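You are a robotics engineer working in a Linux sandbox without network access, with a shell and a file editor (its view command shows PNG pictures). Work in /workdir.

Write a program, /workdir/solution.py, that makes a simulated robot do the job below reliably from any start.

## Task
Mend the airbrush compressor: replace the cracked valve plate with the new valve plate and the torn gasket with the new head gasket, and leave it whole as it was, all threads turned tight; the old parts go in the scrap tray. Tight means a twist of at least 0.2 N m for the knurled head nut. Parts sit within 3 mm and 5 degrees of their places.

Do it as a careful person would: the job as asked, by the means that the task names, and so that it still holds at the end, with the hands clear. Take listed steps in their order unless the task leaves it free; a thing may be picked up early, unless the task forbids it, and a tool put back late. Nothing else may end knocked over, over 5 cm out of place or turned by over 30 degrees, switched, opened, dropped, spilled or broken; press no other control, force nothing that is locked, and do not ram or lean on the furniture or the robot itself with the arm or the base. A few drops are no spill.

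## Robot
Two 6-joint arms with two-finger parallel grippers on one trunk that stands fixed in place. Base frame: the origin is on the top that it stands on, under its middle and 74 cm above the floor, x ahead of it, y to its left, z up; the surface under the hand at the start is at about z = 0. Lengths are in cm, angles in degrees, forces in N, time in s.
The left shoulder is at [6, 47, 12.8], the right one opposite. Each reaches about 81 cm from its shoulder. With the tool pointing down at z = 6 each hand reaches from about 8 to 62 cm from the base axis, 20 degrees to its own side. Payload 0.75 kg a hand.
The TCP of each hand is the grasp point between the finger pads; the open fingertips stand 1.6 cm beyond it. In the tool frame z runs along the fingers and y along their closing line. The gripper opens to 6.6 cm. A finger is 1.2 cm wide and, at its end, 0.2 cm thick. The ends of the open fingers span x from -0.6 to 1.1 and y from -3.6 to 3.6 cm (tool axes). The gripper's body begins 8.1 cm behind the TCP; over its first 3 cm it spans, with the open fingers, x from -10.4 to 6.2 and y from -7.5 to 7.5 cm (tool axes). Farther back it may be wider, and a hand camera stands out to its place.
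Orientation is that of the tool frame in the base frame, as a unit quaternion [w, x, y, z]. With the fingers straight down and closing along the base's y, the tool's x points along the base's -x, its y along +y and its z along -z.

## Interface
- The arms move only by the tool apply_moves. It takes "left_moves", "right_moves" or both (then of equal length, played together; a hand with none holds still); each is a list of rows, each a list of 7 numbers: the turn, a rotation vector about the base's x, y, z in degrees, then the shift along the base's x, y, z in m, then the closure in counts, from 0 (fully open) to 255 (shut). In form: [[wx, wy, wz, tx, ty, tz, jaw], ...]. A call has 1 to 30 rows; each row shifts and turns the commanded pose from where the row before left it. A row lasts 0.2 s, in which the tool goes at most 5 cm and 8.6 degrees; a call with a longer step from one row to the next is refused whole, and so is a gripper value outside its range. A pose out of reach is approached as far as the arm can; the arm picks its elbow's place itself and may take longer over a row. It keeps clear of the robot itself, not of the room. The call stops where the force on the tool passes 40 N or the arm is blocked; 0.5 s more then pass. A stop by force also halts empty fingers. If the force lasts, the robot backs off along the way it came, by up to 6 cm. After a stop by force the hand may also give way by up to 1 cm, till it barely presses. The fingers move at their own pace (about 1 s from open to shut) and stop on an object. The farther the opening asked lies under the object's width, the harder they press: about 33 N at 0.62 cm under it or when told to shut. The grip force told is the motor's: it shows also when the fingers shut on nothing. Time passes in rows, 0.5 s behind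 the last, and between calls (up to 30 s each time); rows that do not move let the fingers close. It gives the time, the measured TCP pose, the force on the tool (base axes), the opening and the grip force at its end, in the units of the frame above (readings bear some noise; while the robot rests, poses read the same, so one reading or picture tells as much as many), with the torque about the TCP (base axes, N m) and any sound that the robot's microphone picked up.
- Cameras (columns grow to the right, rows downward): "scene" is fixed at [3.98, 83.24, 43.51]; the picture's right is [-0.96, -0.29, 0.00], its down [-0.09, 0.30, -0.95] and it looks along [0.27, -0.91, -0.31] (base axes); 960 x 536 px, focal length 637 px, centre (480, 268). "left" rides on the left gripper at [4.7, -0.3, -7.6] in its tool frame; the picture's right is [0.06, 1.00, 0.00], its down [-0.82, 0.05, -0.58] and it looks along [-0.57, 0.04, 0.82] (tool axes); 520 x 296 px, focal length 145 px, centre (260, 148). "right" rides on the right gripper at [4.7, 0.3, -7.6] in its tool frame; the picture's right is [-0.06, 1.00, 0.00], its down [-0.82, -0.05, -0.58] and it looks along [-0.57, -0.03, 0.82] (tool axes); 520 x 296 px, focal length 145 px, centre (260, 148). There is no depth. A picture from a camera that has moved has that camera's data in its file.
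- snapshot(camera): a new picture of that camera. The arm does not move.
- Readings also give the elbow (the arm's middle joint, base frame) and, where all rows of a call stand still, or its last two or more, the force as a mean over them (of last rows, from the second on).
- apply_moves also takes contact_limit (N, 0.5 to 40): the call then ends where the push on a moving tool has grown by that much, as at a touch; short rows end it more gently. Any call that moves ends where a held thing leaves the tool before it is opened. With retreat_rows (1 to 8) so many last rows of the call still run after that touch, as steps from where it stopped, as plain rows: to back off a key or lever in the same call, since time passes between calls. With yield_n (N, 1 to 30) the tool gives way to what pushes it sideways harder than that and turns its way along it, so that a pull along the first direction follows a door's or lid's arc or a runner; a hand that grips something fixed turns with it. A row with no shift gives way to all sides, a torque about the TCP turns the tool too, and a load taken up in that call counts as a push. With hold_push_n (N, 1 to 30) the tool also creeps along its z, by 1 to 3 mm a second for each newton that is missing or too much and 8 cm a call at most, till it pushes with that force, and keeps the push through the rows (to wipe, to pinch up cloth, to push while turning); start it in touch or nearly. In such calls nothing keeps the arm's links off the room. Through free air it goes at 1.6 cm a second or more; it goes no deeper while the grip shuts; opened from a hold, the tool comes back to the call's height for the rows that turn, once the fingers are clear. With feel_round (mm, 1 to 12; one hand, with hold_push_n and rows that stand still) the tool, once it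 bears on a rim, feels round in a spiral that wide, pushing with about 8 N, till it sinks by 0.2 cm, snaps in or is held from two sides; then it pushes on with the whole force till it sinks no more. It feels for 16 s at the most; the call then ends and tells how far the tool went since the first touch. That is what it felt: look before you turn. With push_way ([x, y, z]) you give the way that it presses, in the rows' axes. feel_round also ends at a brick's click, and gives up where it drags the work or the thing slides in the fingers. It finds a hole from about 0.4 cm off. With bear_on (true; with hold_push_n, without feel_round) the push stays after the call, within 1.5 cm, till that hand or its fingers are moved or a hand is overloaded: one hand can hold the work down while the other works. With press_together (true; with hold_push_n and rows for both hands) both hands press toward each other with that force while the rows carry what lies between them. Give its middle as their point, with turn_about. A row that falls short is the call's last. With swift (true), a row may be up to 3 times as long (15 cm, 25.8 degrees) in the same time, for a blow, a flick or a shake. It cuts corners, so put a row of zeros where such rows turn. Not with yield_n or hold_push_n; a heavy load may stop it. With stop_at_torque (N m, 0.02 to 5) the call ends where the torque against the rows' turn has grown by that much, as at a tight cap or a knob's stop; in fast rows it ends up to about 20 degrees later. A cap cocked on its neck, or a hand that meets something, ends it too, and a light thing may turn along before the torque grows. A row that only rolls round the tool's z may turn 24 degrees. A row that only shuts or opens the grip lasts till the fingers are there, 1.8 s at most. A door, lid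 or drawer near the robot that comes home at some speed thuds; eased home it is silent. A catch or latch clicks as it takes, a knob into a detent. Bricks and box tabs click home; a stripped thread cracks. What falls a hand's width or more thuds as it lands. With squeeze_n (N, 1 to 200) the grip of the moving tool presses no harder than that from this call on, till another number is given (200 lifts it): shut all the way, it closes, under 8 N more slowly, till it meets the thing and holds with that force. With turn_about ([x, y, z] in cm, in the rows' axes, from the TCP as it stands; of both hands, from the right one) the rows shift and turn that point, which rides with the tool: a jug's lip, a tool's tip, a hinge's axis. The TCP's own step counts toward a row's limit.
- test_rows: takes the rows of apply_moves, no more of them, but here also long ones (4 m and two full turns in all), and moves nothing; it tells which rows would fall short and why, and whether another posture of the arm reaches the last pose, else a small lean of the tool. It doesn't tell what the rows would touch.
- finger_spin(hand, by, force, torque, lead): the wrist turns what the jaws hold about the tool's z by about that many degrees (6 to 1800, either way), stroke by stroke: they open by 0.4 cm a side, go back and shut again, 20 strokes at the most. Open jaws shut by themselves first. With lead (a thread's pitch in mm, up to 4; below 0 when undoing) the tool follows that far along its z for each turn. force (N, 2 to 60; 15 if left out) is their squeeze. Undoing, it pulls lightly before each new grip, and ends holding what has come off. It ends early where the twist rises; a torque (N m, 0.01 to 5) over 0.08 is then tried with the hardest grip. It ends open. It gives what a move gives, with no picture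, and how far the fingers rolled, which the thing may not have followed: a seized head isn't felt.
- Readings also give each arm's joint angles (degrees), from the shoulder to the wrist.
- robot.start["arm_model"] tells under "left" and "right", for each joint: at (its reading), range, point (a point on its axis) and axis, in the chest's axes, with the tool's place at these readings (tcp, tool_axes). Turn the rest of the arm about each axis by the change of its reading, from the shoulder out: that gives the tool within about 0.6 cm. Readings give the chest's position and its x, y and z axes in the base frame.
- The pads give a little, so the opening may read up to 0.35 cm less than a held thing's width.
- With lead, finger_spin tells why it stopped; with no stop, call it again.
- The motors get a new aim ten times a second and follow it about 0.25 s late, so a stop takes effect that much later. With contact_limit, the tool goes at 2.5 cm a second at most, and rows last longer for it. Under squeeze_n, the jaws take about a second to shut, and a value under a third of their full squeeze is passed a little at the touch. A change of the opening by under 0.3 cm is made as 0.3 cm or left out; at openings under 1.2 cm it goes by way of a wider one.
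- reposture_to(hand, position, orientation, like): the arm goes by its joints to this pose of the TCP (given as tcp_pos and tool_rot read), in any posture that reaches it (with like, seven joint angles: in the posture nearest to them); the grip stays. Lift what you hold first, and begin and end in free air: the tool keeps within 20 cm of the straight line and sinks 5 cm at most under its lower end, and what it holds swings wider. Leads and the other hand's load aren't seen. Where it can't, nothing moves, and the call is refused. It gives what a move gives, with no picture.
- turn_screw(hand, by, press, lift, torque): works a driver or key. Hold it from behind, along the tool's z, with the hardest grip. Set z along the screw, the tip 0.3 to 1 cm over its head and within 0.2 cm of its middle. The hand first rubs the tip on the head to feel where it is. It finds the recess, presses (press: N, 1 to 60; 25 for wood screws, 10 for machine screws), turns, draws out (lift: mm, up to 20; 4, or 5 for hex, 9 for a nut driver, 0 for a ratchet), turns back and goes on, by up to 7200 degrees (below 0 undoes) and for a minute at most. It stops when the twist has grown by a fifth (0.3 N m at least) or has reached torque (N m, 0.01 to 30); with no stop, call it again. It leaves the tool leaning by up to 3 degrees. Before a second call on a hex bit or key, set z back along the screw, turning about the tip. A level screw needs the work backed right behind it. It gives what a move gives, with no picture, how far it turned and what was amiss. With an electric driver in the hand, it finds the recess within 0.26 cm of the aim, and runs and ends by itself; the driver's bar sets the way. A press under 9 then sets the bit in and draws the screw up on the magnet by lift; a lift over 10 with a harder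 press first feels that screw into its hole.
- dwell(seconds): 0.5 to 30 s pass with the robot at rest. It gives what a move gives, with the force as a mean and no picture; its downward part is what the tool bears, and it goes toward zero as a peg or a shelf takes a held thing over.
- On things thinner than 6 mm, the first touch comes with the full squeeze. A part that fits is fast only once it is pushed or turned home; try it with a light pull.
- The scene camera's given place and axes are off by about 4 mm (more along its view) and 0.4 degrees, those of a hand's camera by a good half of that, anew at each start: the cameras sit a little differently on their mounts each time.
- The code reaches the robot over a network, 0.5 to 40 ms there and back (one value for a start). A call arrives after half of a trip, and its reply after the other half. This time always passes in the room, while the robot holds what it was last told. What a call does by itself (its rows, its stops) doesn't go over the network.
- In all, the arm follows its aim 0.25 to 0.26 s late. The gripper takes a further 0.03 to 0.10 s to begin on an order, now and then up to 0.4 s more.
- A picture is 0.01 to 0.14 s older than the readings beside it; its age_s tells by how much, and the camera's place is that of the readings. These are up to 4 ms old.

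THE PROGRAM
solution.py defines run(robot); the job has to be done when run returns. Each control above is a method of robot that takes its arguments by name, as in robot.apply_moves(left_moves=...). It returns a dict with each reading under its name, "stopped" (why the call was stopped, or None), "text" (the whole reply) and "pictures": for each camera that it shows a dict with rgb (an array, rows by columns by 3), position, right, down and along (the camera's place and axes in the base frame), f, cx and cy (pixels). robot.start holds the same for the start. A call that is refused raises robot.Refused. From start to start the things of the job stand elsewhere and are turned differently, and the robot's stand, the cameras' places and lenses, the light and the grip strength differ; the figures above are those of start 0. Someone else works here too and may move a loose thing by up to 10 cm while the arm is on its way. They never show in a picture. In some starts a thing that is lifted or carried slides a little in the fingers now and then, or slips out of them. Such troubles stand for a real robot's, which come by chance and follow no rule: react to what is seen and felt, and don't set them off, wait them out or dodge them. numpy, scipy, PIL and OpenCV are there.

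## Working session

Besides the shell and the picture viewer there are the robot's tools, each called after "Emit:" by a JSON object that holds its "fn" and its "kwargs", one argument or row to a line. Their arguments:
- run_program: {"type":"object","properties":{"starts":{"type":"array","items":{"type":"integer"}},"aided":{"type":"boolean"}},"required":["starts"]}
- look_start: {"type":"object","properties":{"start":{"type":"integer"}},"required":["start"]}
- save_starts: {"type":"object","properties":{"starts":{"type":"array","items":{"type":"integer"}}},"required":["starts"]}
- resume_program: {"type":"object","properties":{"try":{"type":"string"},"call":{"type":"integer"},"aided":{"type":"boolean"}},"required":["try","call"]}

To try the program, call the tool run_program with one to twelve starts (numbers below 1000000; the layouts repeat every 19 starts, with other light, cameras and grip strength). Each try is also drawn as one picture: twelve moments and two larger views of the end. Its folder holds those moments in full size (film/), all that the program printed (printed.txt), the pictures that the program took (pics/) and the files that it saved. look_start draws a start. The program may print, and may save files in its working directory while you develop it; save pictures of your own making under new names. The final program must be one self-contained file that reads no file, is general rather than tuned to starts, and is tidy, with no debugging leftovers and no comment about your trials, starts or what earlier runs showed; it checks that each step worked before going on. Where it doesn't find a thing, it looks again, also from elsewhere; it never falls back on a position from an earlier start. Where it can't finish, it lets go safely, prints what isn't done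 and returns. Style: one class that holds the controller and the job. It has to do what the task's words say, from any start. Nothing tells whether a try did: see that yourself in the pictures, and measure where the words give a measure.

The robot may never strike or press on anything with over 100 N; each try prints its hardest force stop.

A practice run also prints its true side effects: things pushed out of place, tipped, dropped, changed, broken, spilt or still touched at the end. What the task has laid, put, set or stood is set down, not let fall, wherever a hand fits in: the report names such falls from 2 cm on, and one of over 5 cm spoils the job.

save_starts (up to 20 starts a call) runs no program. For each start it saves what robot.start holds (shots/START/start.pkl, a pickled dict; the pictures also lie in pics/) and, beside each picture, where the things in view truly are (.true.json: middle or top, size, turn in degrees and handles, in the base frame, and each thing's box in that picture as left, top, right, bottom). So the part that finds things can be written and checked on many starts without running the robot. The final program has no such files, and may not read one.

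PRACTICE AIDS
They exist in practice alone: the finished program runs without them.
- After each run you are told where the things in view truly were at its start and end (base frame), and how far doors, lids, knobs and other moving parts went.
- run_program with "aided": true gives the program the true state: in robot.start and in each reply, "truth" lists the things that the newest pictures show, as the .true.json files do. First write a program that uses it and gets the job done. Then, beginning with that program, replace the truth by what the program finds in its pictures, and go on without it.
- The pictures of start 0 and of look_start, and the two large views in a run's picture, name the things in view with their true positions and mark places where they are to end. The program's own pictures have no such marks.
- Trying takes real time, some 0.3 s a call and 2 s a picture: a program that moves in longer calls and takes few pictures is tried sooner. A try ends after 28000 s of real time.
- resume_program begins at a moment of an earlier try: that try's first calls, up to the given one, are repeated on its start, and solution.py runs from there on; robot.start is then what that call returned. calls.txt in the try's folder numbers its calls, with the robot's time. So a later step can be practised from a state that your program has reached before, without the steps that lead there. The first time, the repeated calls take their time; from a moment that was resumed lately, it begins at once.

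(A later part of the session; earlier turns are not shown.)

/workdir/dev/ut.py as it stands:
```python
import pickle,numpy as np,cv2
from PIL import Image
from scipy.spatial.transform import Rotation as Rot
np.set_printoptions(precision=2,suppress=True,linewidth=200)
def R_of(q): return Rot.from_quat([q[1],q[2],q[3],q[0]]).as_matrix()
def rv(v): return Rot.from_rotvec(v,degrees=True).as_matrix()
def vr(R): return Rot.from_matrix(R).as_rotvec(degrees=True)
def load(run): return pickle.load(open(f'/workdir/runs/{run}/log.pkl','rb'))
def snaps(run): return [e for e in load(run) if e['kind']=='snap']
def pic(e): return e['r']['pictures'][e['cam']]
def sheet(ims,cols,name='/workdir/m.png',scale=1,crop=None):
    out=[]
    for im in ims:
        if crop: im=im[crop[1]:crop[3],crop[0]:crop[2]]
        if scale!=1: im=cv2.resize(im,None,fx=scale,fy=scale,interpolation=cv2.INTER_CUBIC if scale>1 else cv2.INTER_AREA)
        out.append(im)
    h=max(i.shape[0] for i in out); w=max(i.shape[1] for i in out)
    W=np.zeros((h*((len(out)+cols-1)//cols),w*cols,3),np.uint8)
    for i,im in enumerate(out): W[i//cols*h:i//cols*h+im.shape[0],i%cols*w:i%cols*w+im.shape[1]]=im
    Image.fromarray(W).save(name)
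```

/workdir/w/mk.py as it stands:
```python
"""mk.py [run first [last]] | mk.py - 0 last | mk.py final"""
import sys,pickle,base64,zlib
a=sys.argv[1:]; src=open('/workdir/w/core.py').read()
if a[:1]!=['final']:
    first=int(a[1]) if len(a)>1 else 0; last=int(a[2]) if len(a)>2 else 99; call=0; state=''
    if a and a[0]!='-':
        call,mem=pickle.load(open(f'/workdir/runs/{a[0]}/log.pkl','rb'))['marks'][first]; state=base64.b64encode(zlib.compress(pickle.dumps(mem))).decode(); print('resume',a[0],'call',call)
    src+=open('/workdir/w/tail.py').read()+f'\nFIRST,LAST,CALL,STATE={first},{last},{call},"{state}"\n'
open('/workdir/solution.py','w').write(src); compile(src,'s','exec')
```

```bash
cd /workdir/w && wc -l core.py tail.py mk.py off.py && sed -n 1,420p core.py
```

```text
 1181 core.py
   83 tail.py
    9 mk.py
   24 off.py
 1297 total
"""Mends the airbrush compressor: fits the new valve plate and head gasket and scraps the old ones.

Everything is found in the hand cameras' pictures by fitting shape models to colour edges. Each
sight of the compressor also refines the arms' joint offsets and the cameras' mounts.
Lengths are in cm and angles in degrees; a pose is a 4 x 4 matrix. A part's frame lies in the
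middle of its underside, the compressor's on the table under its head, with x along the studs' line.
"""
from collections import namedtuple

import cv2
import numpy as np
from numpy.linalg import inv, norm
from scipy.spatial.transform import Rotation

HANDS = ('left', 'right')
JOINTS = [0, 1, 3, 4, 5, 6]                 # the readings that belong to real joints
SHOULDER = {'left': np.array([6, 47, 12.8]), 'right': np.array([6, -47, 12.8])}
REACH, WRIST, FINGERTIP, OPEN = 59.5, 20., 1.6, 6.6
DOWN = np.diag([-1., 1, -1, 1])             # the tool pointing down, its camera looking along x

STUD, STUD_TIP = 3.1, 19.                   # the studs' distance from the middle, and their height
THREAD, PITCH = .6, .1                      # how far a nut is screwed down, and how far by each turn
TIGHT = .4                                  # N m that the nuts are given

# seat: height on the compressor; along: place on the studs' line; spare: left below the fingertips
Part = namedtuple('Part', 'length width height colour seat along spare', defaults=(0, 0, 0))
PARTS = {
    'cracked plate': Part(8.8, 5., .8, 'soot', 11.8),
    'valve plate': Part(8.8, 5., .8, 'metal', 11.8),
    'torn gasket': Part(9.4, 5.8, .5, 'rust', 12.6),
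    'head gasket': Part(9.4, 5.8, .5, 'green', 12.6),
    'cylinder head': Part(8.8, 5.2, 2.2, 'metal', 13.1, 0, .5),
    'head cover': Part(9.2, 5.6, 1., 'dark', 15.3, 0, .1),
    'first sleeve': Part(1.6, 1.6, 1.2, 'grey', 16.3, -STUD, .2),
    'second sleeve': Part(1.6, 1.6, 1.2, 'grey', 16.3, STUD, .2),
    'first nut': Part(2.6, 2.6, 1.3, 'brass', 17.5, -STUD, .15),
    'second nut': Part(2.6, 2.6, 1.3, 'brass', 17.5, STUD, .15),
    'scrap tray': Part(19., 15., 2.5, 'red'),
}
SPARES = ('valve plate', 'head gasket')
SCRAP = ('torn gasket', 'cracked plate')
COVERS = ('head cover', 'cylinder head')
SLEEVES = ('first sleeve', 'second sleeve')
NUTS = ('first nut', 'second nut')

# log red/green and its spread, log blue/green and its spread, range of log brightness over the table's
COLOURS = {
    'table': (-.21, .06, -.15, .06, -.9, .35), 'dark': (0, .07, .01, .07, -3, -.45),
    'metal': (0, .06, 0, .06, -.6, .6), 'grey': (0, .06, 0, .06, -1.1, .6),
    'black': (0, .2, 0, .2, -4, -1.5), 'blue': (-.42, .2, .4, .16, -1.6, 0),
    'brass': (.22, .12, -1.1, .4, -1, .5), 'green': (-.75, .2, -.4, .1, -.5, .5),
    'rust': (.4, .1, -.22, .08, -1.3, -.3), 'soot': (.17, .08, -.17, .08, -1.2, -.25),
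    'red': (.9, .25, -.05, .1, -1.5, 0),
}
# Shapes of unknown colour: a 'hole' has edges, a 'mirror' only backs those of others, a 'mask' hides them.
SHADES = [*COLOURS, 'hole', 'mirror', 'mask']
TABLE, MIRROR, MASK = (SHADES.index(shade) for shade in ('table', 'mirror', 'mask'))
MATCH, SURE = .36, .58                      # share of a model's edges borne out: at least, and beyond doubt

CELL = .5
GRID = np.stack(np.meshgrid(np.arange(0, 47, CELL), np.arange(-46, 46, CELL), [0.]), -1)[:, :, 0]


def pose(place=(0, 0, 0), turn=(0, 0, 0)):
    """The pose with that place and rotation vector."""
    matrix = np.eye(4)
    matrix[:3, :3] = cv2.Rodrigues(np.radians(np.asarray(turn, float)))[0]
    matrix[:3, 3] = place
    return matrix


def flat(x, y, yaw=0, z=0):
    return pose((x, y, z), (0, 0, yaw))


def raised(matrix, by):
    return pose((0, 0, by)) @ matrix


def turn_of(matrix):
    return Rotation.from_matrix(matrix[:3, :3]).as_rotvec(degrees=True)


def twist_of(matrix):
    return np.r_[matrix[:3, 3], turn_of(matrix)]


def bearing(vector):
    return np.degrees(np.arctan2(vector[1], vector[0]))


def tilt_of(matrix):
    return np.degrees(np.arccos(np.clip(matrix[2, 2], -1, 1)))


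def wrap(angle, span=360):
    return (angle + span / 2) % span - span / 2


def moved(matrix, points):
    return np.asarray(points) @ matrix[:3, :3].T + matrix[:3, 3]


def lattice(xs, ys, zs):
    return np.array([[x, y, z] for x in xs for y in ys for z in zs], float)


def box(x0, x1, y0, y1, z0, z1, rounding=0):
    """The corners of a box."""
    corners = lattice((x0 + rounding, x1 - rounding), (y0 + rounding, y1 - rounding), (z0 + rounding, z1 - rounding))
    if not rounding:
        return corners
    ways = np.array([[i, j, 3 - i - j] for i in range(4) for j in range(4 - i)], float)
    ways *= rounding / norm(ways, axis=1, keepdims=True)
    return (corners[:, None] + lattice(*[(-1, 1)] * 3)[:, None] * ways).reshape(-1, 3)


def rod(axis, a, b, radius, low, high, low_rounding=0, high_rounding=0):
    """The corners of a cylinder along 'x', 'y' or 'z' whose other two coordinates are a and b."""
    around = np.linspace(0, 2 * np.pi, 32, endpoint=False)
    rings = []
    for end, way, rounding in ((low, 1, low_rounding), (high, -1, high_rounding)):
        for angle in np.radians([0, 30, 60, 90] if rounding else [0]):
            r, level = radius - rounding * (1 - np.sin(angle)), end + way * rounding * (1 - np.cos(angle))
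            rings.append(np.c_[a + r * np.cos(around), b + r * np.sin(around), np.full(32, level)])
    return np.vstack(rings)[:, {'x': [2, 0, 1], 'y': [0, 2, 1], 'z': [0, 1, 2]}[axis]]


# A shape is a convex body: (corners, shade, layer). Higher layers hide lower ones.
BODY = [
    (box(-7.43, -4.59, -6.04, 6.04, 1.4, 1.61), 'dark', 3),
    (box(10.68, 13.52, -6.04, 6.04, 1.4, 1.61), 'dark', 3),
    (rod('x', 0, 5.93, 2.06, -14.3, -11.23, .3, .3), 'metal', 9),
    (rod('x', 0, 5.93, 3.98, -10.28, -4.62, .55), 'dark', 9),
    (box(-4.57, 4.3, -4.17, 4.17, 1.78, 9.88, .61), 'blue', 9),
    (rod('x', 0, 5.93, 4.46, 4.4, 11.59), 'blue', 9),
    (rod('x', 0, 5.93, 4.59, 11.59, 14.23, 0, .66), 'dark', 9),
    (box(7.87, 10.63, -7.53, -4.77, 6.15, 8.41), 'metal', 9),
    (rod('z', 9.25, -6.15, 1.05, 8.41, 10.05), 'dark', 9),
    (rod('y', 9.25, 7.38, 1.66, -9.03, -7.57), 'dark', 9),
    (rod('z', 0, 0, 2.6, 9.6, 11.4), 'mask', 11),
]


class Mender:
    """The controller and the job.

    A LookupError means that a thing is not where it was taken to be, and the step is begun anew;
    a RuntimeError ends the job.
    """

    def __init__(self, robot):
        self.robot = robot
        self.reading = robot.start
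        self.links = {hand: self.arm_links(hand) for hand in HANDS}
        self.aim = {hand: self.read_pose(hand) for hand in HANDS}      # the commanded poses
        self.jaw = {hand: 0 for hand in HANDS}
        # For each arm six joint offsets and its camera's shift and turn; then the compressor's x, y and yaw.
        self.state = np.zeros(27)
        self.spread = np.diag(np.r_[([2.5] * 6 + [.3] * 6) * 2, 50, 50, 90] ** 2)
        self.located = False
        # What bears each thing ('table', 'compressor' or a hand), and the thing's pose in that frame.
        self.things = {name: ('compressor', self.seat(name)) for name in SCRAP + COVERS + SLEEVES + NUTS}
        self.free = np.zeros(GRID.shape[:2], bool)                     # where the table was last seen bare

    # ---------------------------------------------------------------- where things are

    @staticmethod
    def is_round(name):
        return name in SLEEVES + NUTS

    @staticmethod
    def seat(name):
        return pose((PARTS[name].along, 0, PARTS[name].seat))

    def frame(self, bearer):
        if bearer in HANDS:
            return self.tool(bearer)
        return flat(*self.state[24:]) if bearer == 'compressor' else np.eye(4)

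    def where(self, name):
        if name == 'compressor':
            return self.frame(name)
        bearer, place = self.things[name]
        return self.frame(bearer) @ place

    def note(self, name, bearer, place):
        self.things[name] = (bearer, inv(self.frame(bearer)) @ place)

    def borne_by(self, bearer):
        return [name for name in self.things if self.things[name][0] == bearer]

    # ---------------------------------------------------------------- the arms' geometry

    def arm_links(self, hand):
        model, chest = self.reading['arm_model'][hand], np.array(self.reading['chest position'])
        axes = np.array(model['axis'], float)[JOINTS]
        tool = pose(np.array(model['tcp']) + chest, turn_of(np.array(model['tool_axes']).T))
        return (np.array(model['at'])[JOINTS], np.array(model['point'])[JOINTS] + chest,
                axes / norm(axes, axis=1, keepdims=True), tool)

    def forward(self, hand, joints):
        """The tool's pose at these joint angles, and how it shifts and turns by a degree of each joint."""
        zero, points, axes, tool = self.links[hand]
        chain, pivots, ways = np.eye(4), [], []
        for angle, point, axis in zip(joints - zero, points, axes):
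            pivots.append(moved(chain, point))
            ways.append(chain[:3, :3] @ axis)
            chain = chain @ pose(point, axis * angle) @ pose(-point)
        chain = chain @ tool
        return chain, np.c_[np.radians(np.cross(ways, chain[:3, 3] - pivots)), ways].T

    def inverse(self, hand, goal, joints):
        """The joint angles for a tool pose, from angles nearby."""
        for _ in range(4):
            now, slopes = self.forward(hand, joints)
            miss = np.r_[goal[:3, 3] - now[:3, 3], turn_of(goal @ inv(now))]
            joints = joints + np.clip(np.linalg.solve(slopes.T @ slopes + 1e-4 * np.eye(6), slopes.T @ miss), -20, 20)
        return joints

    def displacement(self, hand, joints, by):
        """How the hand is displaced when its joints stand by that much off these angles."""
        return self.forward(hand, joints + by)[0] @ inv(self.forward(hand, joints)[0])

    @staticmethod
    def share(hand):
        """The entries of the state that hold an arm's errors."""
        return np.arange(12) + 12 * HANDS.index(hand)

    def joints(self, hand):
        return np.array(self.reading[hand + '_joint angles'], float)[JOINTS]

    def read_pose(self, hand):
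        w, x, y, z = self.reading[hand + '_tool_rot']
        return pose(self.reading[hand + '_tcp_pos'], Rotation.from_quat([x, y, z, w]).as_rotvec(degrees=True))

    def tool(self, hand):
        """Where the tool truly is."""
        return self.displacement(hand, self.joints(hand), self.state[self.share(hand)[:6]]) @ self.read_pose(hand)

    def camera(self, picture, state=None):
        """Where the camera truly was."""
        errors = (self.state if state is None else state)[self.share(picture['hand'])]
        return (self.displacement(picture['hand'], picture['joints'], errors[:6]) @ picture['pose']
                @ pose(errors[6:9], errors[9:]))

    def learn(self, picture, seen, weights):
        """Refines the state by a sight of the compressor (a Kalman filter). False if the sight cannot be right."""
        noise = 2 * inv(weights + 1e-4 * np.eye(6)) + np.diag([.015] * 3 + [.06] * 3) ** 2
        used = np.r_[self.share(picture['hand']), 24:27]

        def miss(state):
            return twist_of(inv(seen) @ inv(self.camera(picture, state)) @ flat(*state[24:]))

        for shifted in ((.01, .01, .03), (5, 5, 15)):
            spread, state = self.spread.copy(), self.state
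            spread[used, used] += np.r_[[.07] * 6, [0] * 6, shifted] ** 2
            for _ in range(4):
                base, slopes = miss(state), np.zeros((6, 27))
                for index in used:
                    slopes[:, index] = (miss(state + .01 * np.eye(27)[index]) - base) / .01
                surprise = -base - slopes @ (self.state - state)
                trust = inv(slopes @ spread @ slopes.T + noise)
                gain = spread @ slopes.T @ trust
                state = self.state + gain @ surprise
            if surprise @ trust @ surprise < 45:
                spread -= gain @ slopes @ spread
                self.state, self.spread = state, (spread + spread.T) / 2
                return True
        return False

    # ---------------------------------------------------------------- shape models

    def part_shapes(self, name):
        part = PARTS[name]
        x, y, z = part.length / 2, part.width / 2, part.height
        if name == 'scrap tray':
            return [(box(-x, x, -y, y, 0, z), part.colour, .1)]
        if name in NUTS:
            shapes = [(rod('z', 0, 0, 1.28, 0, z, .1, .1), part.colour, z)]
        elif name in SLEEVES:
            shapes = [(rod('z', 0, 0, x, 0, z), 'mirror', z), (rod('z', 0, 0, x, z, z), part.colour, z + .01)]
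        else:
            marks = [(rod('z', along, 0, .38, z, z), 'hole') for along in (-STUD, STUD)]
            if name.endswith('gasket'):
                marks.append((rod('z', 0, 0, 1.66, z, z), 'hole'))
            if name.endswith('plate'):
                marks += [(box(-1.2, 1.2, side - .33, side + .33, z, z), 'blue' if name in SPARES else 'dark')
                          for side in (-.77, .77)]
            return [(box(-x, x, -y, y, 0, z), part.colour, z)] + [(*mark, z + .01) for mark in marks]
        if name not in self.borne_by('compressor'):
            shapes.append((rod('z', 0, 0, .32, z, z), 'black', z + .02))
        return shapes

    def compressor_shapes(self, without=None):
        fitted = self.borne_by('compressor')
        top = {name: self.things[name][1][2, 3] + PARTS[name].height for name in fitted}
        uppermost = max((name for name in fitted if not self.is_round(name)), key=top.get, default=None)
        shapes = BODY + [(box(-4.12, 4.12, -2.21, 2.21, 11.4, 11.8), 'mask' if fitted else 'metal', 11.8)]
        if not fitted:
            shapes.append((rod('z', 0, 0, 1.64, 11.8, 11.8), 'soot', 11.81))
        for name in fitted:
            if name != without:
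                place, bare = self.things[name][1], self.is_round(name) or name == uppermost
                shapes += [(moved(place, corners), shade if bare else 'mask', layer + place[2, 3])
                           for corners, shade, layer in self.part_shapes(name)]
        for along in (-STUD, STUD):
            foot = max([11.8] + [top[name] for name in fitted if PARTS[name].along in (0, along)])
            if foot < 17.2:
                shapes.append((rod('z', along, 0, .22, foot, 17.2), 'mask', 17.2))
            if foot < STUD_TIP - .1:
                shapes.append((rod('z', along, 0, .29, max(foot, 17.2), STUD_TIP, 0, .1), 'metal', STUD_TIP))
        return shapes

    @staticmethod
    def finger_shapes(opening):
        finger = np.array([[-.7, 0, 1.7], [1.2, 0, 1.7], [-.7, .4, 1.7], [1.2, .4, 1.7], [-1.3, -.1, -5],
                           [2, -.1, -5], [-1.3, 4, -4], [2.2, 4, -3.2], [2.2, 9, -4.6]]) + [0, opening / 2, 0]
        return [(corners, 'mask', 99) for corners in (finger, finger * [1, -1, 1], box(-6, 2, -9, 9, -7, -5.5))]

    def scenery(self, picture, without=None):
        """All that is known to be there but the one thing, as shapes in the camera's frame."""
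        groups = [(self.where(name), self.part_shapes(name)) for name in self.things
                  if name != without and self.things[name][0] != 'compressor']
        if self.located and without != 'compressor':
            groups.append((self.where('compressor'), self.compressor_shapes(without)))
        camera = self.camera(picture)
        groups.append((camera @ inv(self.mount(picture)), self.finger_shapes(picture['opening'])))
        return [(moved(inv(camera) @ place, corners), shade, layer + place[2, 3])
                for place, shapes in groups for corners, shade, layer in shapes]

    def mount(self, picture):
        """The camera's pose in the tool's frame."""
        errors = self.state[self.share(picture['hand'])]
        return picture['mount'] @ pose(errors[6:9], errors[9:])

    # ---------------------------------------------------------------- pictures

    def look(self, hand):
        """Takes a picture with a hand's camera."""
        picture = self.develop(hand, self.robot.snapshot(camera=hand)['pictures'][hand])
        if self.located:
            self.chart(picture)
        return picture

    def develop(self, hand, shot):
        """Rates each pixel for each shade, with the table's colour as the white balance."""
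        logs = np.log(cv2.GaussianBlur(shot['rgb'].astype('f4'), (0, 0), .6) + 8)
        tints = np.stack([logs[..., 0] - logs[..., 1], logs[..., 2] - logs[..., 1], logs[..., 1]], -1)
        table = tints[((tints > [-.4, -.33, 4.4]) & (tints < [-.1, -.03, 6])).all(-1)]
        if len(table) > 2000:
            tints += [-.21, -.15, 0] - np.median(table, 0)
        else:
            tints -= [0, 0, 5.17]
        red, blue, light = np.moveaxis(tints, -1, 0)
        likeness = []
        for mid_red, red_spread, mid_blue, blue_spread, darkest, lightest in COLOURS.values():
            distance = (((red - mid_red) / red_spread) ** 2 + ((blue - mid_blue) / blue_spread) ** 2
                        + ((light - np.clip(light, darkest, lightest)) / .15) ** 2)
            likeness.append(1 / (1 + (distance / 5) ** 2))
        likeness += [np.zeros_like(light)] * (len(SHADES) - len(COLOURS))
        place = pose(shot['position'], turn_of(np.stack([shot['right'], shot['down'], shot['along']], 1)))
        return dict(hand=hand, joints=self.joints(hand), pose=place, mount=inv(self.read_pose(hand)) @ place,
                    opening=self.reading[hand + '_grip_width'], rgb=shot['rgb'].astype('f4'),
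                    likeness=np.stack(likeness, -1), focal=shot['f'], centre=np.array([shot['cx'], shot['cy']]) - .5)

    @staticmethod
    def project(picture, points):
        return points[..., :2] / np.maximum(points[..., 2:], .3) * picture['focal'] + picture['centre']

    @staticmethod
    def sample(image, pixels, blend=cv2.INTER_LINEAR):
        pixels = pixels.astype('f4')
        return cv2.remap(image, pixels[..., 0], pixels[..., 1], blend)

    def paint(self, picture, shapes):
        """Which shape shows at each half pixel (-1 for none), each shape's outline, and its rank from the back."""
        canvas = np.full(2 * np.array(picture['rgb'].shape[:2]), -1, np.int32)
        order = sorted(range(len(shapes)), key=lambda k: (shapes[k][2], -norm(shapes[k][0].mean(0))))
        outlines = {}
        for k in order:
            corners = shapes[k][0]
            if corners[:, 2].max() > .5:
                pixels = self.project(picture, corners)
                hull = cv2.convexHull(pixels.astype('f4'), returnPoints=False)[:, 0]
                cv2.fillConvexPoly(canvas, np.round(pixels[hull] * 32 + 8).astype('i4'), k, shift=4)
                outlines[k] = corners[hull], pixels[hull]
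        return canvas, outlines, np.r_[np.argsort(order), -1]

    def hidden(self, picture, shapes, border):
        """The pixels that these shapes hide, with a border."""
        covered = (self.paint(picture, shapes)[0][::2, ::2] >= 0).astype('u1')
        return cv2.dilate(covered, np.ones((2 * border + 1,) * 2, 'u1'))

    def edges(self, picture, model, seen, others):
        """Samples along the model's visible edges: points, pixels, outward normals, inner and outer shade."""
        shapes = [(moved(seen, corners), shade, layer) for corners, shade, layer in model] + others
        shades = np.array([SHADES.index(shape[1]) for shape in shapes] + [TABLE])
        canvas, outlines, rank = self.paint(picture, shapes)
        samples = [np.zeros((0, 8))]
        for k, (corners, pixels) in outlines.items():
            sides = np.roll(pixels, -1, 0) - pixels
            lengths = norm(sides, axis=1)
            ends = np.r_[0, np.cumsum(lengths)]
            if k >= len(model) or shades[k] >= MIRROR or corners[:, 2].min() < .5 or ends[-1] < 15:
                continue
            count = max(12, int(ends[-1] / 3))
            along = (np.arange(count) + .5) * ends[-1] / count
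            side = np.searchsorted(ends, along) - 1
            part = ((along - ends[side]) / lengths[side])[:, None]
            first, second = corners[side], np.roll(corners, -1, 0)[side]
            deep = part * first[:, 2:] / (part * first[:, 2:] + (1 - part) * second[:, 2:])
            samples.append(np.c_[first + deep * (second - first), pixels[side] + part * sides[side],
                                 sides[side, ::-1] * [1, -1] / lengths[side, None], np.full(count, k)])
        samples = np.vstack(samples)
        samples = samples[((samples[:, 3:5] > 3) & (samples[:, 3:5] < np.array(canvas.shape[::-1]) / 2 - 4)).all(1)]
        points, pixels, normals, owner = samples[:, :3], samples[:, 3:5], samples[:, 5:7], samples[:, 7].astype(int)
        inner, outer = (canvas[tuple(np.round((pixels + step * normals) * 2 + .5).astype(int).T[::-1])]
                        for step in (-1, 1.5))
        shown = ((inner == owner) & (rank[outer] < rank[owner])
```

```bash
cd /workdir/w && sed -n 420,820p core.py
```

```text
        shown = ((inner == owner) & (rank[outer] < rank[owner])
                 & (shades[outer] != shades[owner]) & (shades[outer] != MASK))
        return moved(inv(seen), points[shown]), pixels[shown], normals[shown], shades[owner[shown]], shades[outer[shown]]

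    @staticmethod
    def agreement(picture, pixels, normals, inner, outer, gap=2.):
        """How well the colours on both sides of edges are those expected, from 0 to 1."""
        likeness = picture['likeness']
        last = np.array(likeness.shape[1::-1]) - 1
        within, beyond = (np.moveaxis(np.clip(np.round(pixels + step * normals).astype(int), 0, last), -1, 0)[::-1]
                          for step in (-gap, gap))
        return (.6 * np.maximum(likeness[(*within, inner)] - likeness[(*beyond, inner)], 0)
                + .4 * np.maximum(likeness[(*beyond, outer)] - likeness[(*within, outer)], 0))

    def slide(self, picture, model, seen, others, span):
        """Shifts a model across the picture to where it agrees best. Returns the agreement and the new pose."""
        _, pixels, normals, inner, outer = self.edges(picture, model, seen, others)
        if len(pixels) < 10:
            return 0, seen
        shifts = lattice(range(-span, span + 1, 2), range(-span, span + 1, 2), [0])[:, :2]
        scores = self.agreement(picture, pixels + shifts[:, None], normals, inner, outer, 2.5).mean(1)
        old, new = (np.r_[pixels.mean(0) + shift - picture['centre'], picture['focal']]
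                    for shift in (0, shifts[scores.argmax()]))
        return scores.max(), pose(turn=np.degrees(np.cross(old, new) / norm(old) / norm(new))) @ seen

    def trace(self, picture, pixels, normals, inner, outer, span):
        """The best real edge across each expected one, and its weight."""
        steps = np.arange(-span - 1.5, span + 1.51, .25)
        line = pixels[:, None] + steps[:, None] * normals[:, None]
        aside = .8 * normals[:, None, ::-1] * [1, -1]
        colours = sum(self.sample(picture['rgb'], line + k * aside, cv2.INTER_CUBIC) for k in (-1, 0, 1)) / 3
        contrast, steps, line = norm(colours[:, 8:] - colours[:, :-8], axis=2), steps[4:-4], line[:, 4:-4]
        peak = np.zeros_like(contrast)
        peak[:, 1:-1] = (contrast[:, 1:-1] >= contrast[:, 2:]) & (contrast[:, 1:-1] > contrast[:, :-2])
        merit = peak * np.minimum(contrast / 40, 1) * (
            self.agreement(picture, line, normals[:, None], inner[:, None], outer[:, None]) + .1)
        best = np.clip((merit * np.exp(-.5 * (steps / span) ** 2)).argmax(1), 1, len(steps) - 2)
        rows = np.arange(len(pixels))
        before, at, after = (contrast[rows, best + k] for k in (-1, 0, 1))
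        offset = steps[best] + .25 * np.clip(.5 * (before - after) / np.minimum(before - 2 * at + after, -1e-6), -1, 1)
        return pixels + offset[:, None] * normals, np.minimum(1.6 * merit[rows, best], 1) * (at > 12)

    def fit(self, picture, model, seen, others, expected, leeway):
        """Fits a model to the picture's edges. Returns the match, its pose in the camera and that pose's weights."""
        prior = np.diag(1 / np.square(leeway))
        for span in (np.clip(.7 * picture['focal'] / norm(seen[:3, 3]), 6, 10), 5, 3, 2, 1.5, 1.5):
            points, pixels, normals, inner, outer = self.edges(picture, model, seen, others)
            if len(points) < 10:
                return 0, seen, None
            found, merit = self.trace(picture, pixels, normals, inner, outer, span)
            for _ in range(3):
                now = moved(seen, points)
                miss = ((self.project(picture, now) - found) * normals).sum(1)
                slopes = np.c_[normals, -(normals * now[:, :2]).sum(1) / now[:, 2]] * picture['focal'] / now[:, 2:]
                slopes = slopes @ seen[:3, :3]
                slopes = np.c_[slopes, np.radians(np.cross(points, slopes))]
                weight = merit / (1 + (miss / (.3 * span)) ** 2)
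                weights = slopes.T @ (slopes * weight[:, None])
                step = -np.linalg.solve(weights + prior,
                                        slopes.T @ (weight * miss) + prior @ twist_of(inv(expected) @ seen))
                seen = seen @ pose(step[:3], step[3:])
        return weight.sum() / (len(weight) + 4), seen, weights

    def leeway(self, name):
        """How far a thing's shift and turn may be off what is expected, along its own axes."""
        if name == 'compressor':
            return 2, 2, 2, 3, 3, 8
        if self.things[name][0] in HANDS:
            return (.5, .15, .1, .5, 1, .3) if self.is_round(name) else (1, .15, .5, 1, 6, 1.5)
        return (2, 2, .2, .3, .3, .3) if self.is_round(name) else (2, 2, 1, 1.5, 1.5, 10)

    def sight(self, picture, name, guesses=None, span=10):
        """Fits a thing near where it is expected, or near the guesses, and notes its pose if it is there."""
        camera, others = self.camera(picture), self.scenery(picture, name)
        guesses = [self.where(name)] if guesses is None else guesses
        if not guesses:
            return False
        if name == 'compressor':
            model = self.compressor_shapes()
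        else:
            model = [(corners, shade, layer + guesses[0][2, 3]) for corners, shade, layer in self.part_shapes(name)]
        guesses = [inv(camera) @ guess for guess in guesses]
        best = self.fit(picture, model, guesses[0], others, guesses[0], self.leeway(name))
        for scales in ((1,), (.88, 1.1)):
            if best[0] < SURE:
                starts = [(*self.slide(picture, model, pose(guess[:3, 3] * (scale - 1)) @ guess, others, span), guess)
                          for guess in guesses for scale in scales]
                for _, start, guess in sorted(starts, key=lambda start: -start[0])[:3]:
                    best = max(best, self.fit(picture, model, start, others, guess, self.leeway(name)),
                               key=lambda result: result[0])
        return best[0] > MATCH and self.accept(picture, name, *best[1:])

    def accept(self, picture, name, seen, weights):
        place = self.camera(picture) @ seen
        if name != 'compressor':
            self.note(name, self.things[name][0], place)
            return True
        if not self.located:
            self.state[24:] = *place[:2, 3], bearing(place[:, 0])
        self.state[26] = bearing(place[:, 0]) + wrap(self.state[26] - bearing(place[:, 0]))
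        learnt = self.learn(picture, seen, weights)
        self.located |= learnt
        return learnt

    def candidates(self, picture, name, marks, near, radius):
        """Poses on the table at which the picture shows these marks (shade, height, x, length, width), best first."""
        camera = self.camera(picture)
        shown = 1 - self.hidden(picture, self.scenery(picture, name), 1)
        cell = max(.2, marks[0][4] / 12)
        steps = np.arange(-radius, radius, cell)
        plane = np.stack(np.meshgrid(near[0] + steps, near[1] + steps, [0]), -1)[:, :, 0]
        yaws = np.arange(0, 360 if len(marks) > 1 else 180, 180 if self.is_round(name) else 10)
        scores = np.zeros((len(yaws), len(steps), len(steps)), 'f4')
        for shade, height, x, length, width in marks:
            chart = self.sample((picture['likeness'][..., SHADES.index(shade)] * shown).astype('f4'),
                                self.project(picture, moved(inv(camera), plane + [0, 0, height])))
            half = int((abs(x) + np.hypot(length, width) / 2) / cell) + 5
            offsets = np.stack(np.meshgrid(*[np.arange(-half, half + 1) * cell] * 2), -1)
            for score, yaw in zip(scores, yaws):
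                beyond = (abs(offsets @ flat(0, 0, yaw)[:2, :2] - [x, 0]) - [length / 2, width / 2]).max(-1)
                within, ring = beyond < -cell / 2, (beyond > cell) & (beyond < 4 * cell)
                score += cv2.filter2D(chart, -1, (within / within.sum() - ring / ring.sum()) / len(marks),
                                      borderType=cv2.BORDER_CONSTANT)
        score = scores.max(0) * (norm(plane[..., :2] - camera[:2, 3], axis=-1) < 1.6 * camera[2, 3])
        peaks = np.argwhere((score > .12) & (score == cv2.dilate(score, np.ones((13, 13), 'u1'))))
        peaks = sorted(map(tuple, peaks), key=lambda peak: -score[peak])[:4]
        return [flat(*plane[peak][:2], yaws[scores[(..., *peak)].argmax()]) for peak in peaks]

    def search(self, picture, name, near=(28, 0), radius=48):
        """Looks for a thing anywhere on the table within that distance of a point."""
        if name == 'compressor':
            marks = [('blue', 8, 8, 7, 8.5), ('dark', 8, -7.5, 5.5, 7.5), ('metal', 7, -12.8, 3, 4)]
            marks += [(PARTS[part].colour, PARTS[part].seat + PARTS[part].height, PARTS[part].along, *PARTS[part][:2])
                      for part in self.borne_by(name) if part in NUTS]
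            guesses = [guess @ flat(0, 0, off) for guess in self.candidates(picture, name, marks, near, radius)
                       for off in (-16, -8, 0, 8, 16)]
            return self.sight(picture, name, guesses, 14)
        part, before = PARTS[name], self.things.get(name)
        yaw = bearing(self.where(name if before else 'compressor')[:, 0])
        self.things[name] = ('table', np.eye(4))
        guesses = [flat(*guess[:2, 3], yaw + wrap(bearing(guess[:, 0]) - yaw, 180)) for guess in
                   self.candidates(picture, name, [(part.colour, part.height, 0, *part[:2])], near, radius)]
        if self.sight(picture, name, guesses, 4):
            return True
        del self.things[name]
        if before:
            self.things[name] = before
        return False

    def chart(self, picture):
        """Notes where the picture shows bare table and where not."""
        camera = self.camera(picture)
        pixels = self.project(picture, moved(inv(camera), GRID))
        shown = self.sample(1 - self.hidden(picture, self.scenery(picture), 5), pixels, cv2.INTER_NEAREST) > 0
        shown &= norm(GRID[..., :2] - camera[:2, 3], axis=-1) < 1.3 * camera[2, 3]
        bare = self.sample(cv2.medianBlur(picture['likeness'][..., TABLE].astype('f4'), 5), pixels) > .3
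        self.free[shown] = bare[shown]

    # ---------------------------------------------------------------- moving

    def play(self, hand, poses, stride=8.4, **options):
        """Leads the commanded pose through these poses. Returns why the arm stopped, if it did."""
        aim, rows, aims = self.aim[hand], [], []
        for goal in poses:
            shift, turn = goal[:3, 3] - aim[:3, 3], turn_of(goal @ inv(aim))
            count = int(max(norm(shift) / 4.8, norm(turn) / stride)) + 1
            shift, turn = np.round(shift / count, 2), np.round(turn / count, 2)
            for _ in range(count):
                aim = pose(aim[:3, 3] + shift, turn) @ pose(-aim[:3, 3]) @ aim
                aims.append(aim)
                rows.append([*turn.tolist(), *(shift / 100).tolist(), self.jaw[hand]])
        stopped = None
        while rows and not stopped:
            self.reading = self.robot.apply_moves(**{hand + '_moves': rows[:30]}, **options)
            stopped = self.reading['stopped']
            self.aim[hand] = self.read_pose(hand) if stopped else aims[:30][-1]
            rows, aims = rows[30:], aims[30:]
            for name in self.borne_by(hand):
                if not self.grips(hand, name):
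                    self.note(name, 'table', flat(*self.where(name)[:2, 3], bearing(self.where(name)[:, 0])))
                    raise LookupError(f'the {name} has slipped out of the fingers')
        return stopped

    def grips(self, hand, name):
        return abs(self.reading[hand + '_grip_width'] - PARTS[name].width + .1) < .45

    def set_opening(self, hand, width):
        self.jaw[hand] = int(round(255 * np.clip(1 - width / OPEN, 0, 1)))

    def open_to(self, hand, width):
        self.set_opening(hand, width)
        self.play(hand, [self.aim[hand]])

    def shut(self, hand, name, squeeze=200):
        self.set_opening(hand, 0)
        self.play(hand, [self.aim[hand]], squeeze_n=squeeze)
        if not self.grips(hand, name):
            self.play(hand, [self.aim[hand]] * 3)
        if not self.grips(hand, name):
            raise LookupError(f'the fingers did not shut on the {name}')

    @staticmethod
    def arm_line(hand, tool):
        """From the shoulder to the wrist."""
        return tool[:3, 3] - WRIST * tool[:3, 2] - SHOULDER[hand]

    def reachable(self, hand, tool):
        """The tool leant outward about its TCP as far as the arm needs to reach it."""
        for _ in range(60):
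            line = self.arm_line(hand, tool)
            if norm(line) <= REACH + .1:
                break
            tool = pose(tool[:3, 3], .5 * np.cross(line, [0, 0, 1]) / norm(line[:2])) @ pose(-tool[:3, 3]) @ tool
        return tool

    @staticmethod
    def stance(hand, tool):
        """A tool pose as x, y, z, its lean about x and y, and its yaw off the arm's bearing."""
        lean = np.cross([0, 0, -1], tool[:3, 2])
        lean *= tilt_of(tool @ DOWN) / max(norm(lean), 1e-9)
        yaw = bearing((pose(turn=-lean) @ tool @ DOWN)[:, 0]) - bearing(tool[:3, 3] - SHOULDER[hand])
        return np.r_[tool[:3, 3], lean[:2], wrap(yaw)]

    @staticmethod
    def from_stance(hand, stance):
        yaw = stance[5] + bearing(np.subtract(stance[:3], SHOULDER[hand]))
        return pose(stance[:3], (*stance[3:5], 0)) @ flat(0, 0, yaw) @ DOWN

    def wrist_yaw(self, hand):
        """The last joint's angle, counter-clockwise from above."""
        return self.joints(hand)[5] * (1 if hand == 'left' else -1)

    def obstacles(self, without=()):
        """Upright blocks: the way into their frame, their lower and upper x and y, and their top."""
        blocks = [(np.eye(4), (-5.5, -5.5), (5.5, 5.5), 9), (np.eye(4), (-20, -4), (2.5, 4), 18)]    # the trunk
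        if self.located:
            frame = inv(self.where('compressor'))
            blocks += [(frame, (-4.8, -3), (4.8, 3), STUD_TIP + .1), (frame, (-14.4, -5), (14.4, 5), 10.6),
                       (frame, (7, -9.2), (11.5, 0), 10.2)]
        for name in self.borne_by('table'):
            if name not in without:
                place, half = self.where(name), np.array(PARTS[name][:2]) / 2
                blocks.append((inv(place), -half, half, place[2, 3] + PARTS[name].height))
        return blocks

    def hand_points(self, hand, tool, opening, carrying=True):
        """Points on the underside of the fingers, the hand, the forearm and what is held."""
        half = opening / 2
        points = [lattice((-.7, 1.2), (-half - out, half + out), (z,)) for out, z in ((.3, 1.6), (2, -1.2), (4, -4))]
        points.append(lattice(np.linspace(-10.4, 6.2, 5), np.linspace(-7.5, 7.5, 5), (-7.8,)))
        for name in self.borne_by(hand) * carrying:
            x, y = np.array(PARTS[name][:2]) / 2
            points.append(moved(self.things[name][1], lattice((-x, 0, x), (-y, y), (0,))))
        forearm = SHOULDER[hand] + np.linspace(.5, 1, 9)[:, None] * self.arm_line(hand, tool) - [0, 0, 4]
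        return np.vstack([moved(tool, np.vstack(points)), forearm])

    @staticmethod
    def intrusion(points, blocks, margin):
        """How far the points have to rise to be over all blocks that they come that near."""
        depth = -np.inf
        for frame, low, high, top in blocks:
            within = moved(frame, points)[:, :2]
            within = ((within > np.subtract(low, margin)) & (within < np.add(high, margin))).all(1)
            depth = max(depth, top - points[within, 2].min(initial=np.inf))
        return depth

    def travel(self, hand, goal):
        """Goes to a true tool pose: straight up, over all that is in the way, and straight down."""
        start, end = self.stance(hand, self.tool(hand)), self.stance(hand, goal)
        start[5] = self.wrist_yaw(hand) + wrap(start[5] - self.wrist_yaw(hand))
        way = end - start
        path = np.linspace(start, end, int(max(norm(way[:3]) / 2.8, norm(way[3:]) / 7)) + 2)
        blocks = self.obstacles() + [(np.eye(4), (-99, -99), (99, 99), 2.6)]
        needed = []
        for stance in path:
            points = self.hand_points(hand, self.from_stance(hand, stance), self.reading[hand + '_grip_width'])
            needed.append(stance[2] + max(0, self.intrusion(points, blocks, 2.5) + 1.7))
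        path[:, 2] = (needed - 1.2 * norm(path[:, None, :2] - path[:, :2], axis=2)).max(1)
        rise, fall = (np.linspace(a, b, int(abs(a[2] - b[2]) / 2) + 2) for a, b in ((start, path[0]), (path[-1], end)))
        joints, aims = self.joints(hand), []
        for stance in (*rise[1:-1], *path[int(path[0, 2] < start[2] + .5):], *fall[1:]):
            tool = self.reachable(hand, self.from_stance(hand, stance))
            joints = self.inverse(hand, tool, joints)
            sag = np.array([0, -.026 * norm(self.arm_line(hand, tool)[:2]), -.35, 0, 0, 0])
            aims.append(self.displacement(hand, joints, sag - self.state[self.share(hand)[:6]]) @ tool)
        stopped = self.play(hand, aims)
        if stopped or norm(self.tool(hand)[:3, 3] - goal[:3, 3]) > 3:
            raise LookupError(f'the {hand} arm did not arrive ({stopped})')

    def reposture(self, hand, goal):
        """Goes by the joints, in free air; afterwards the commanded pose is known exactly."""
        x, y, z, w = Rotation.from_matrix(goal[:3, :3]).as_quat().tolist()
        self.reading = self.robot.reposture_to(hand=hand, position=goal[:3, 3].tolist(), orientation=[w, x, y, z],
                                               like=[float(angle) for angle in self.reading[hand + '_joint angles']])
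        self.aim[hand] = goal

    def nudge(self, hand, goal, rise, slack=0., lean=True):
        """One step: shifts the command up or down and toward the upright line through the goal.

        With slack the hand is guided by something, and sideways errors up to that size are let be.
        """
        now, aim = self.tool(hand), self.aim[hand]
        goal = self.reachable(hand, raised(goal, now[2, 3] + rise - goal[2, 3]))
        miss, turn = np.r_[goal[:2, 3] - now[:2, 3], 0], turn_of(goal @ inv(now))
        if slack:
            shift = .4 * miss * max(0, 1 - slack / max(norm(miss), 1e-9))
        else:
            # The waist only turns once its command leads by its dead band.
            line = self.arm_line(hand, self.read_pose(hand))
            side = np.cross([0, 0, 1], line) / norm(line[:2])
            side *= np.sign(miss @ side)
            lead = (self.arm_line(hand, aim) - line) @ side
            shift = .7 * miss + side * max(0, .0042 * norm(line[:2]) - lead) * (miss @ side > .04)
        spin = (turn @ now[:3, 2]) * now[:3, 2]
        turn = .6 * spin * (norm(spin) > .3 + 10 * slack) + .7 * (turn - spin) * (norm(turn - spin) > (.5 if lean else 1.5))
        aim = pose(aim[:3, 3] + shift + [0, 0, rise], turn) @ pose(-aim[:3, 3]) @ aim
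        return self.play(hand, [aim, aim])

    def lower(self, hand, goal, until, longest=1., slack=0., lean=True):
        """Comes down on a tool pose until it is that far above it, or bears on something. Returns the height."""
        lowest, idle = np.inf, 0
        while True:
            height = self.tool(hand)[2, 3] - goal[2, 3]
            if height < lowest - .06:
                lowest, idle = height, 0
            if height < until + .07 or idle > (.5 if height < .3 else 1.2):
                return height
            step = np.clip(.45 * (height - max(until, 0)), .15, longest)
            if self.nudge(hand, goal, -step, slack, lean and height - max(until, 0) > .5):
                return height
            idle += step

    def lift(self, hand, by, slack=0.):
        """Rises straight up. False if something holds the hand down."""
        goal = self.tool(hand)
        highest, idle = -np.inf, 0
        while True:
            height = self.tool(hand)[2, 3] - goal[2, 3]
            if height > highest + .15:
                highest, idle = height, 0
            if height > by - .3:
                return True
            if idle > 2 or self.nudge(hand, goal, .7, slack, False):
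                return False
            idle += .7

    def stand_aside(self, hand):
        rest = self.from_stance(hand, (30, .94 * SHOULDER[hand][1], 28, 0, 0, 0))
        if norm(self.tool(hand)[:3, 3] - rest[:3, 3]) > 5:
            self.travel(hand, rest)

    def take_turn(self, hand):
        """Makes room for a hand."""
        self.stand_aside(HANDS[1 - HANDS.index(hand)])

    @staticmethod
    def nearest(place):
        """The hands, the nearer one first."""
        return sorted(HANDS, key=lambda hand: norm(place[:2, 3] - SHOULDER[hand][:2]))

    # ---------------------------------------------------------------- finding things

    @staticmethod
    def outlooks(hand):
        """Tool poses from which a hand's camera sees its half of the table."""
        side = np.sign(SHOULDER[hand][1])
        return [pose((x, y * side, 31), (0, lean, 0)) @ DOWN for x, y, lean in ((22, 26, 18), (25, 20, 0), (38, 20, 0))]

    def views(self, hand, place, height, yaws):
        """Pictures of a place from above it, or from as near as the hand gets."""
        line = place[:2, 3] - SHOULDER[hand][:2]
        span = np.sqrt((REACH - 1) ** 2 - (height + WRIST - SHOULDER[hand][2]) ** 2)
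        spot = SHOULDER[hand][:2] + line * np.clip(norm(line) - 2, 18, span) / norm(line)
        self.take_turn(hand)
        for yaw in yaws:
            self.travel(hand, self.from_stance(hand, (*spot, height, 0, 0, yaw)))
            yield self.look(hand)

    def survey(self):
        """Finds the compressor, learns both arms' errors from it, and finds the spares, the tray and free room."""
        pictures = []
        for hand in HANDS:
            self.reposture(hand, self.outlooks(hand)[0])
        for hand in HANDS:
            for outlook in self.outlooks(hand):
                self.travel(hand, outlook)
                pictures.append(self.look(hand))
        if not any(self.search(picture, 'compressor') for picture in sorted(pictures, key=self.blueness, reverse=True)):
            self.hunt('compressor')
        for hand in self.nearest(self.where('compressor'))[::-1]:
            sights = 0
            for picture in self.views(hand, self.where('compressor'), 25, (0, 50, 100, -50, -100)):
                sights += self.sight(picture, 'compressor', span=24) or self.search(picture, 'compressor')
            if sights < 2:
                raise RuntimeError(f'the {hand} camera does not make out the compressor')
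        for picture in pictures:
            self.chart(picture)
        for name in (*SPARES, 'scrap tray'):
            if not any(self.search(picture, name) for picture in pictures):
                self.hunt(name)
```

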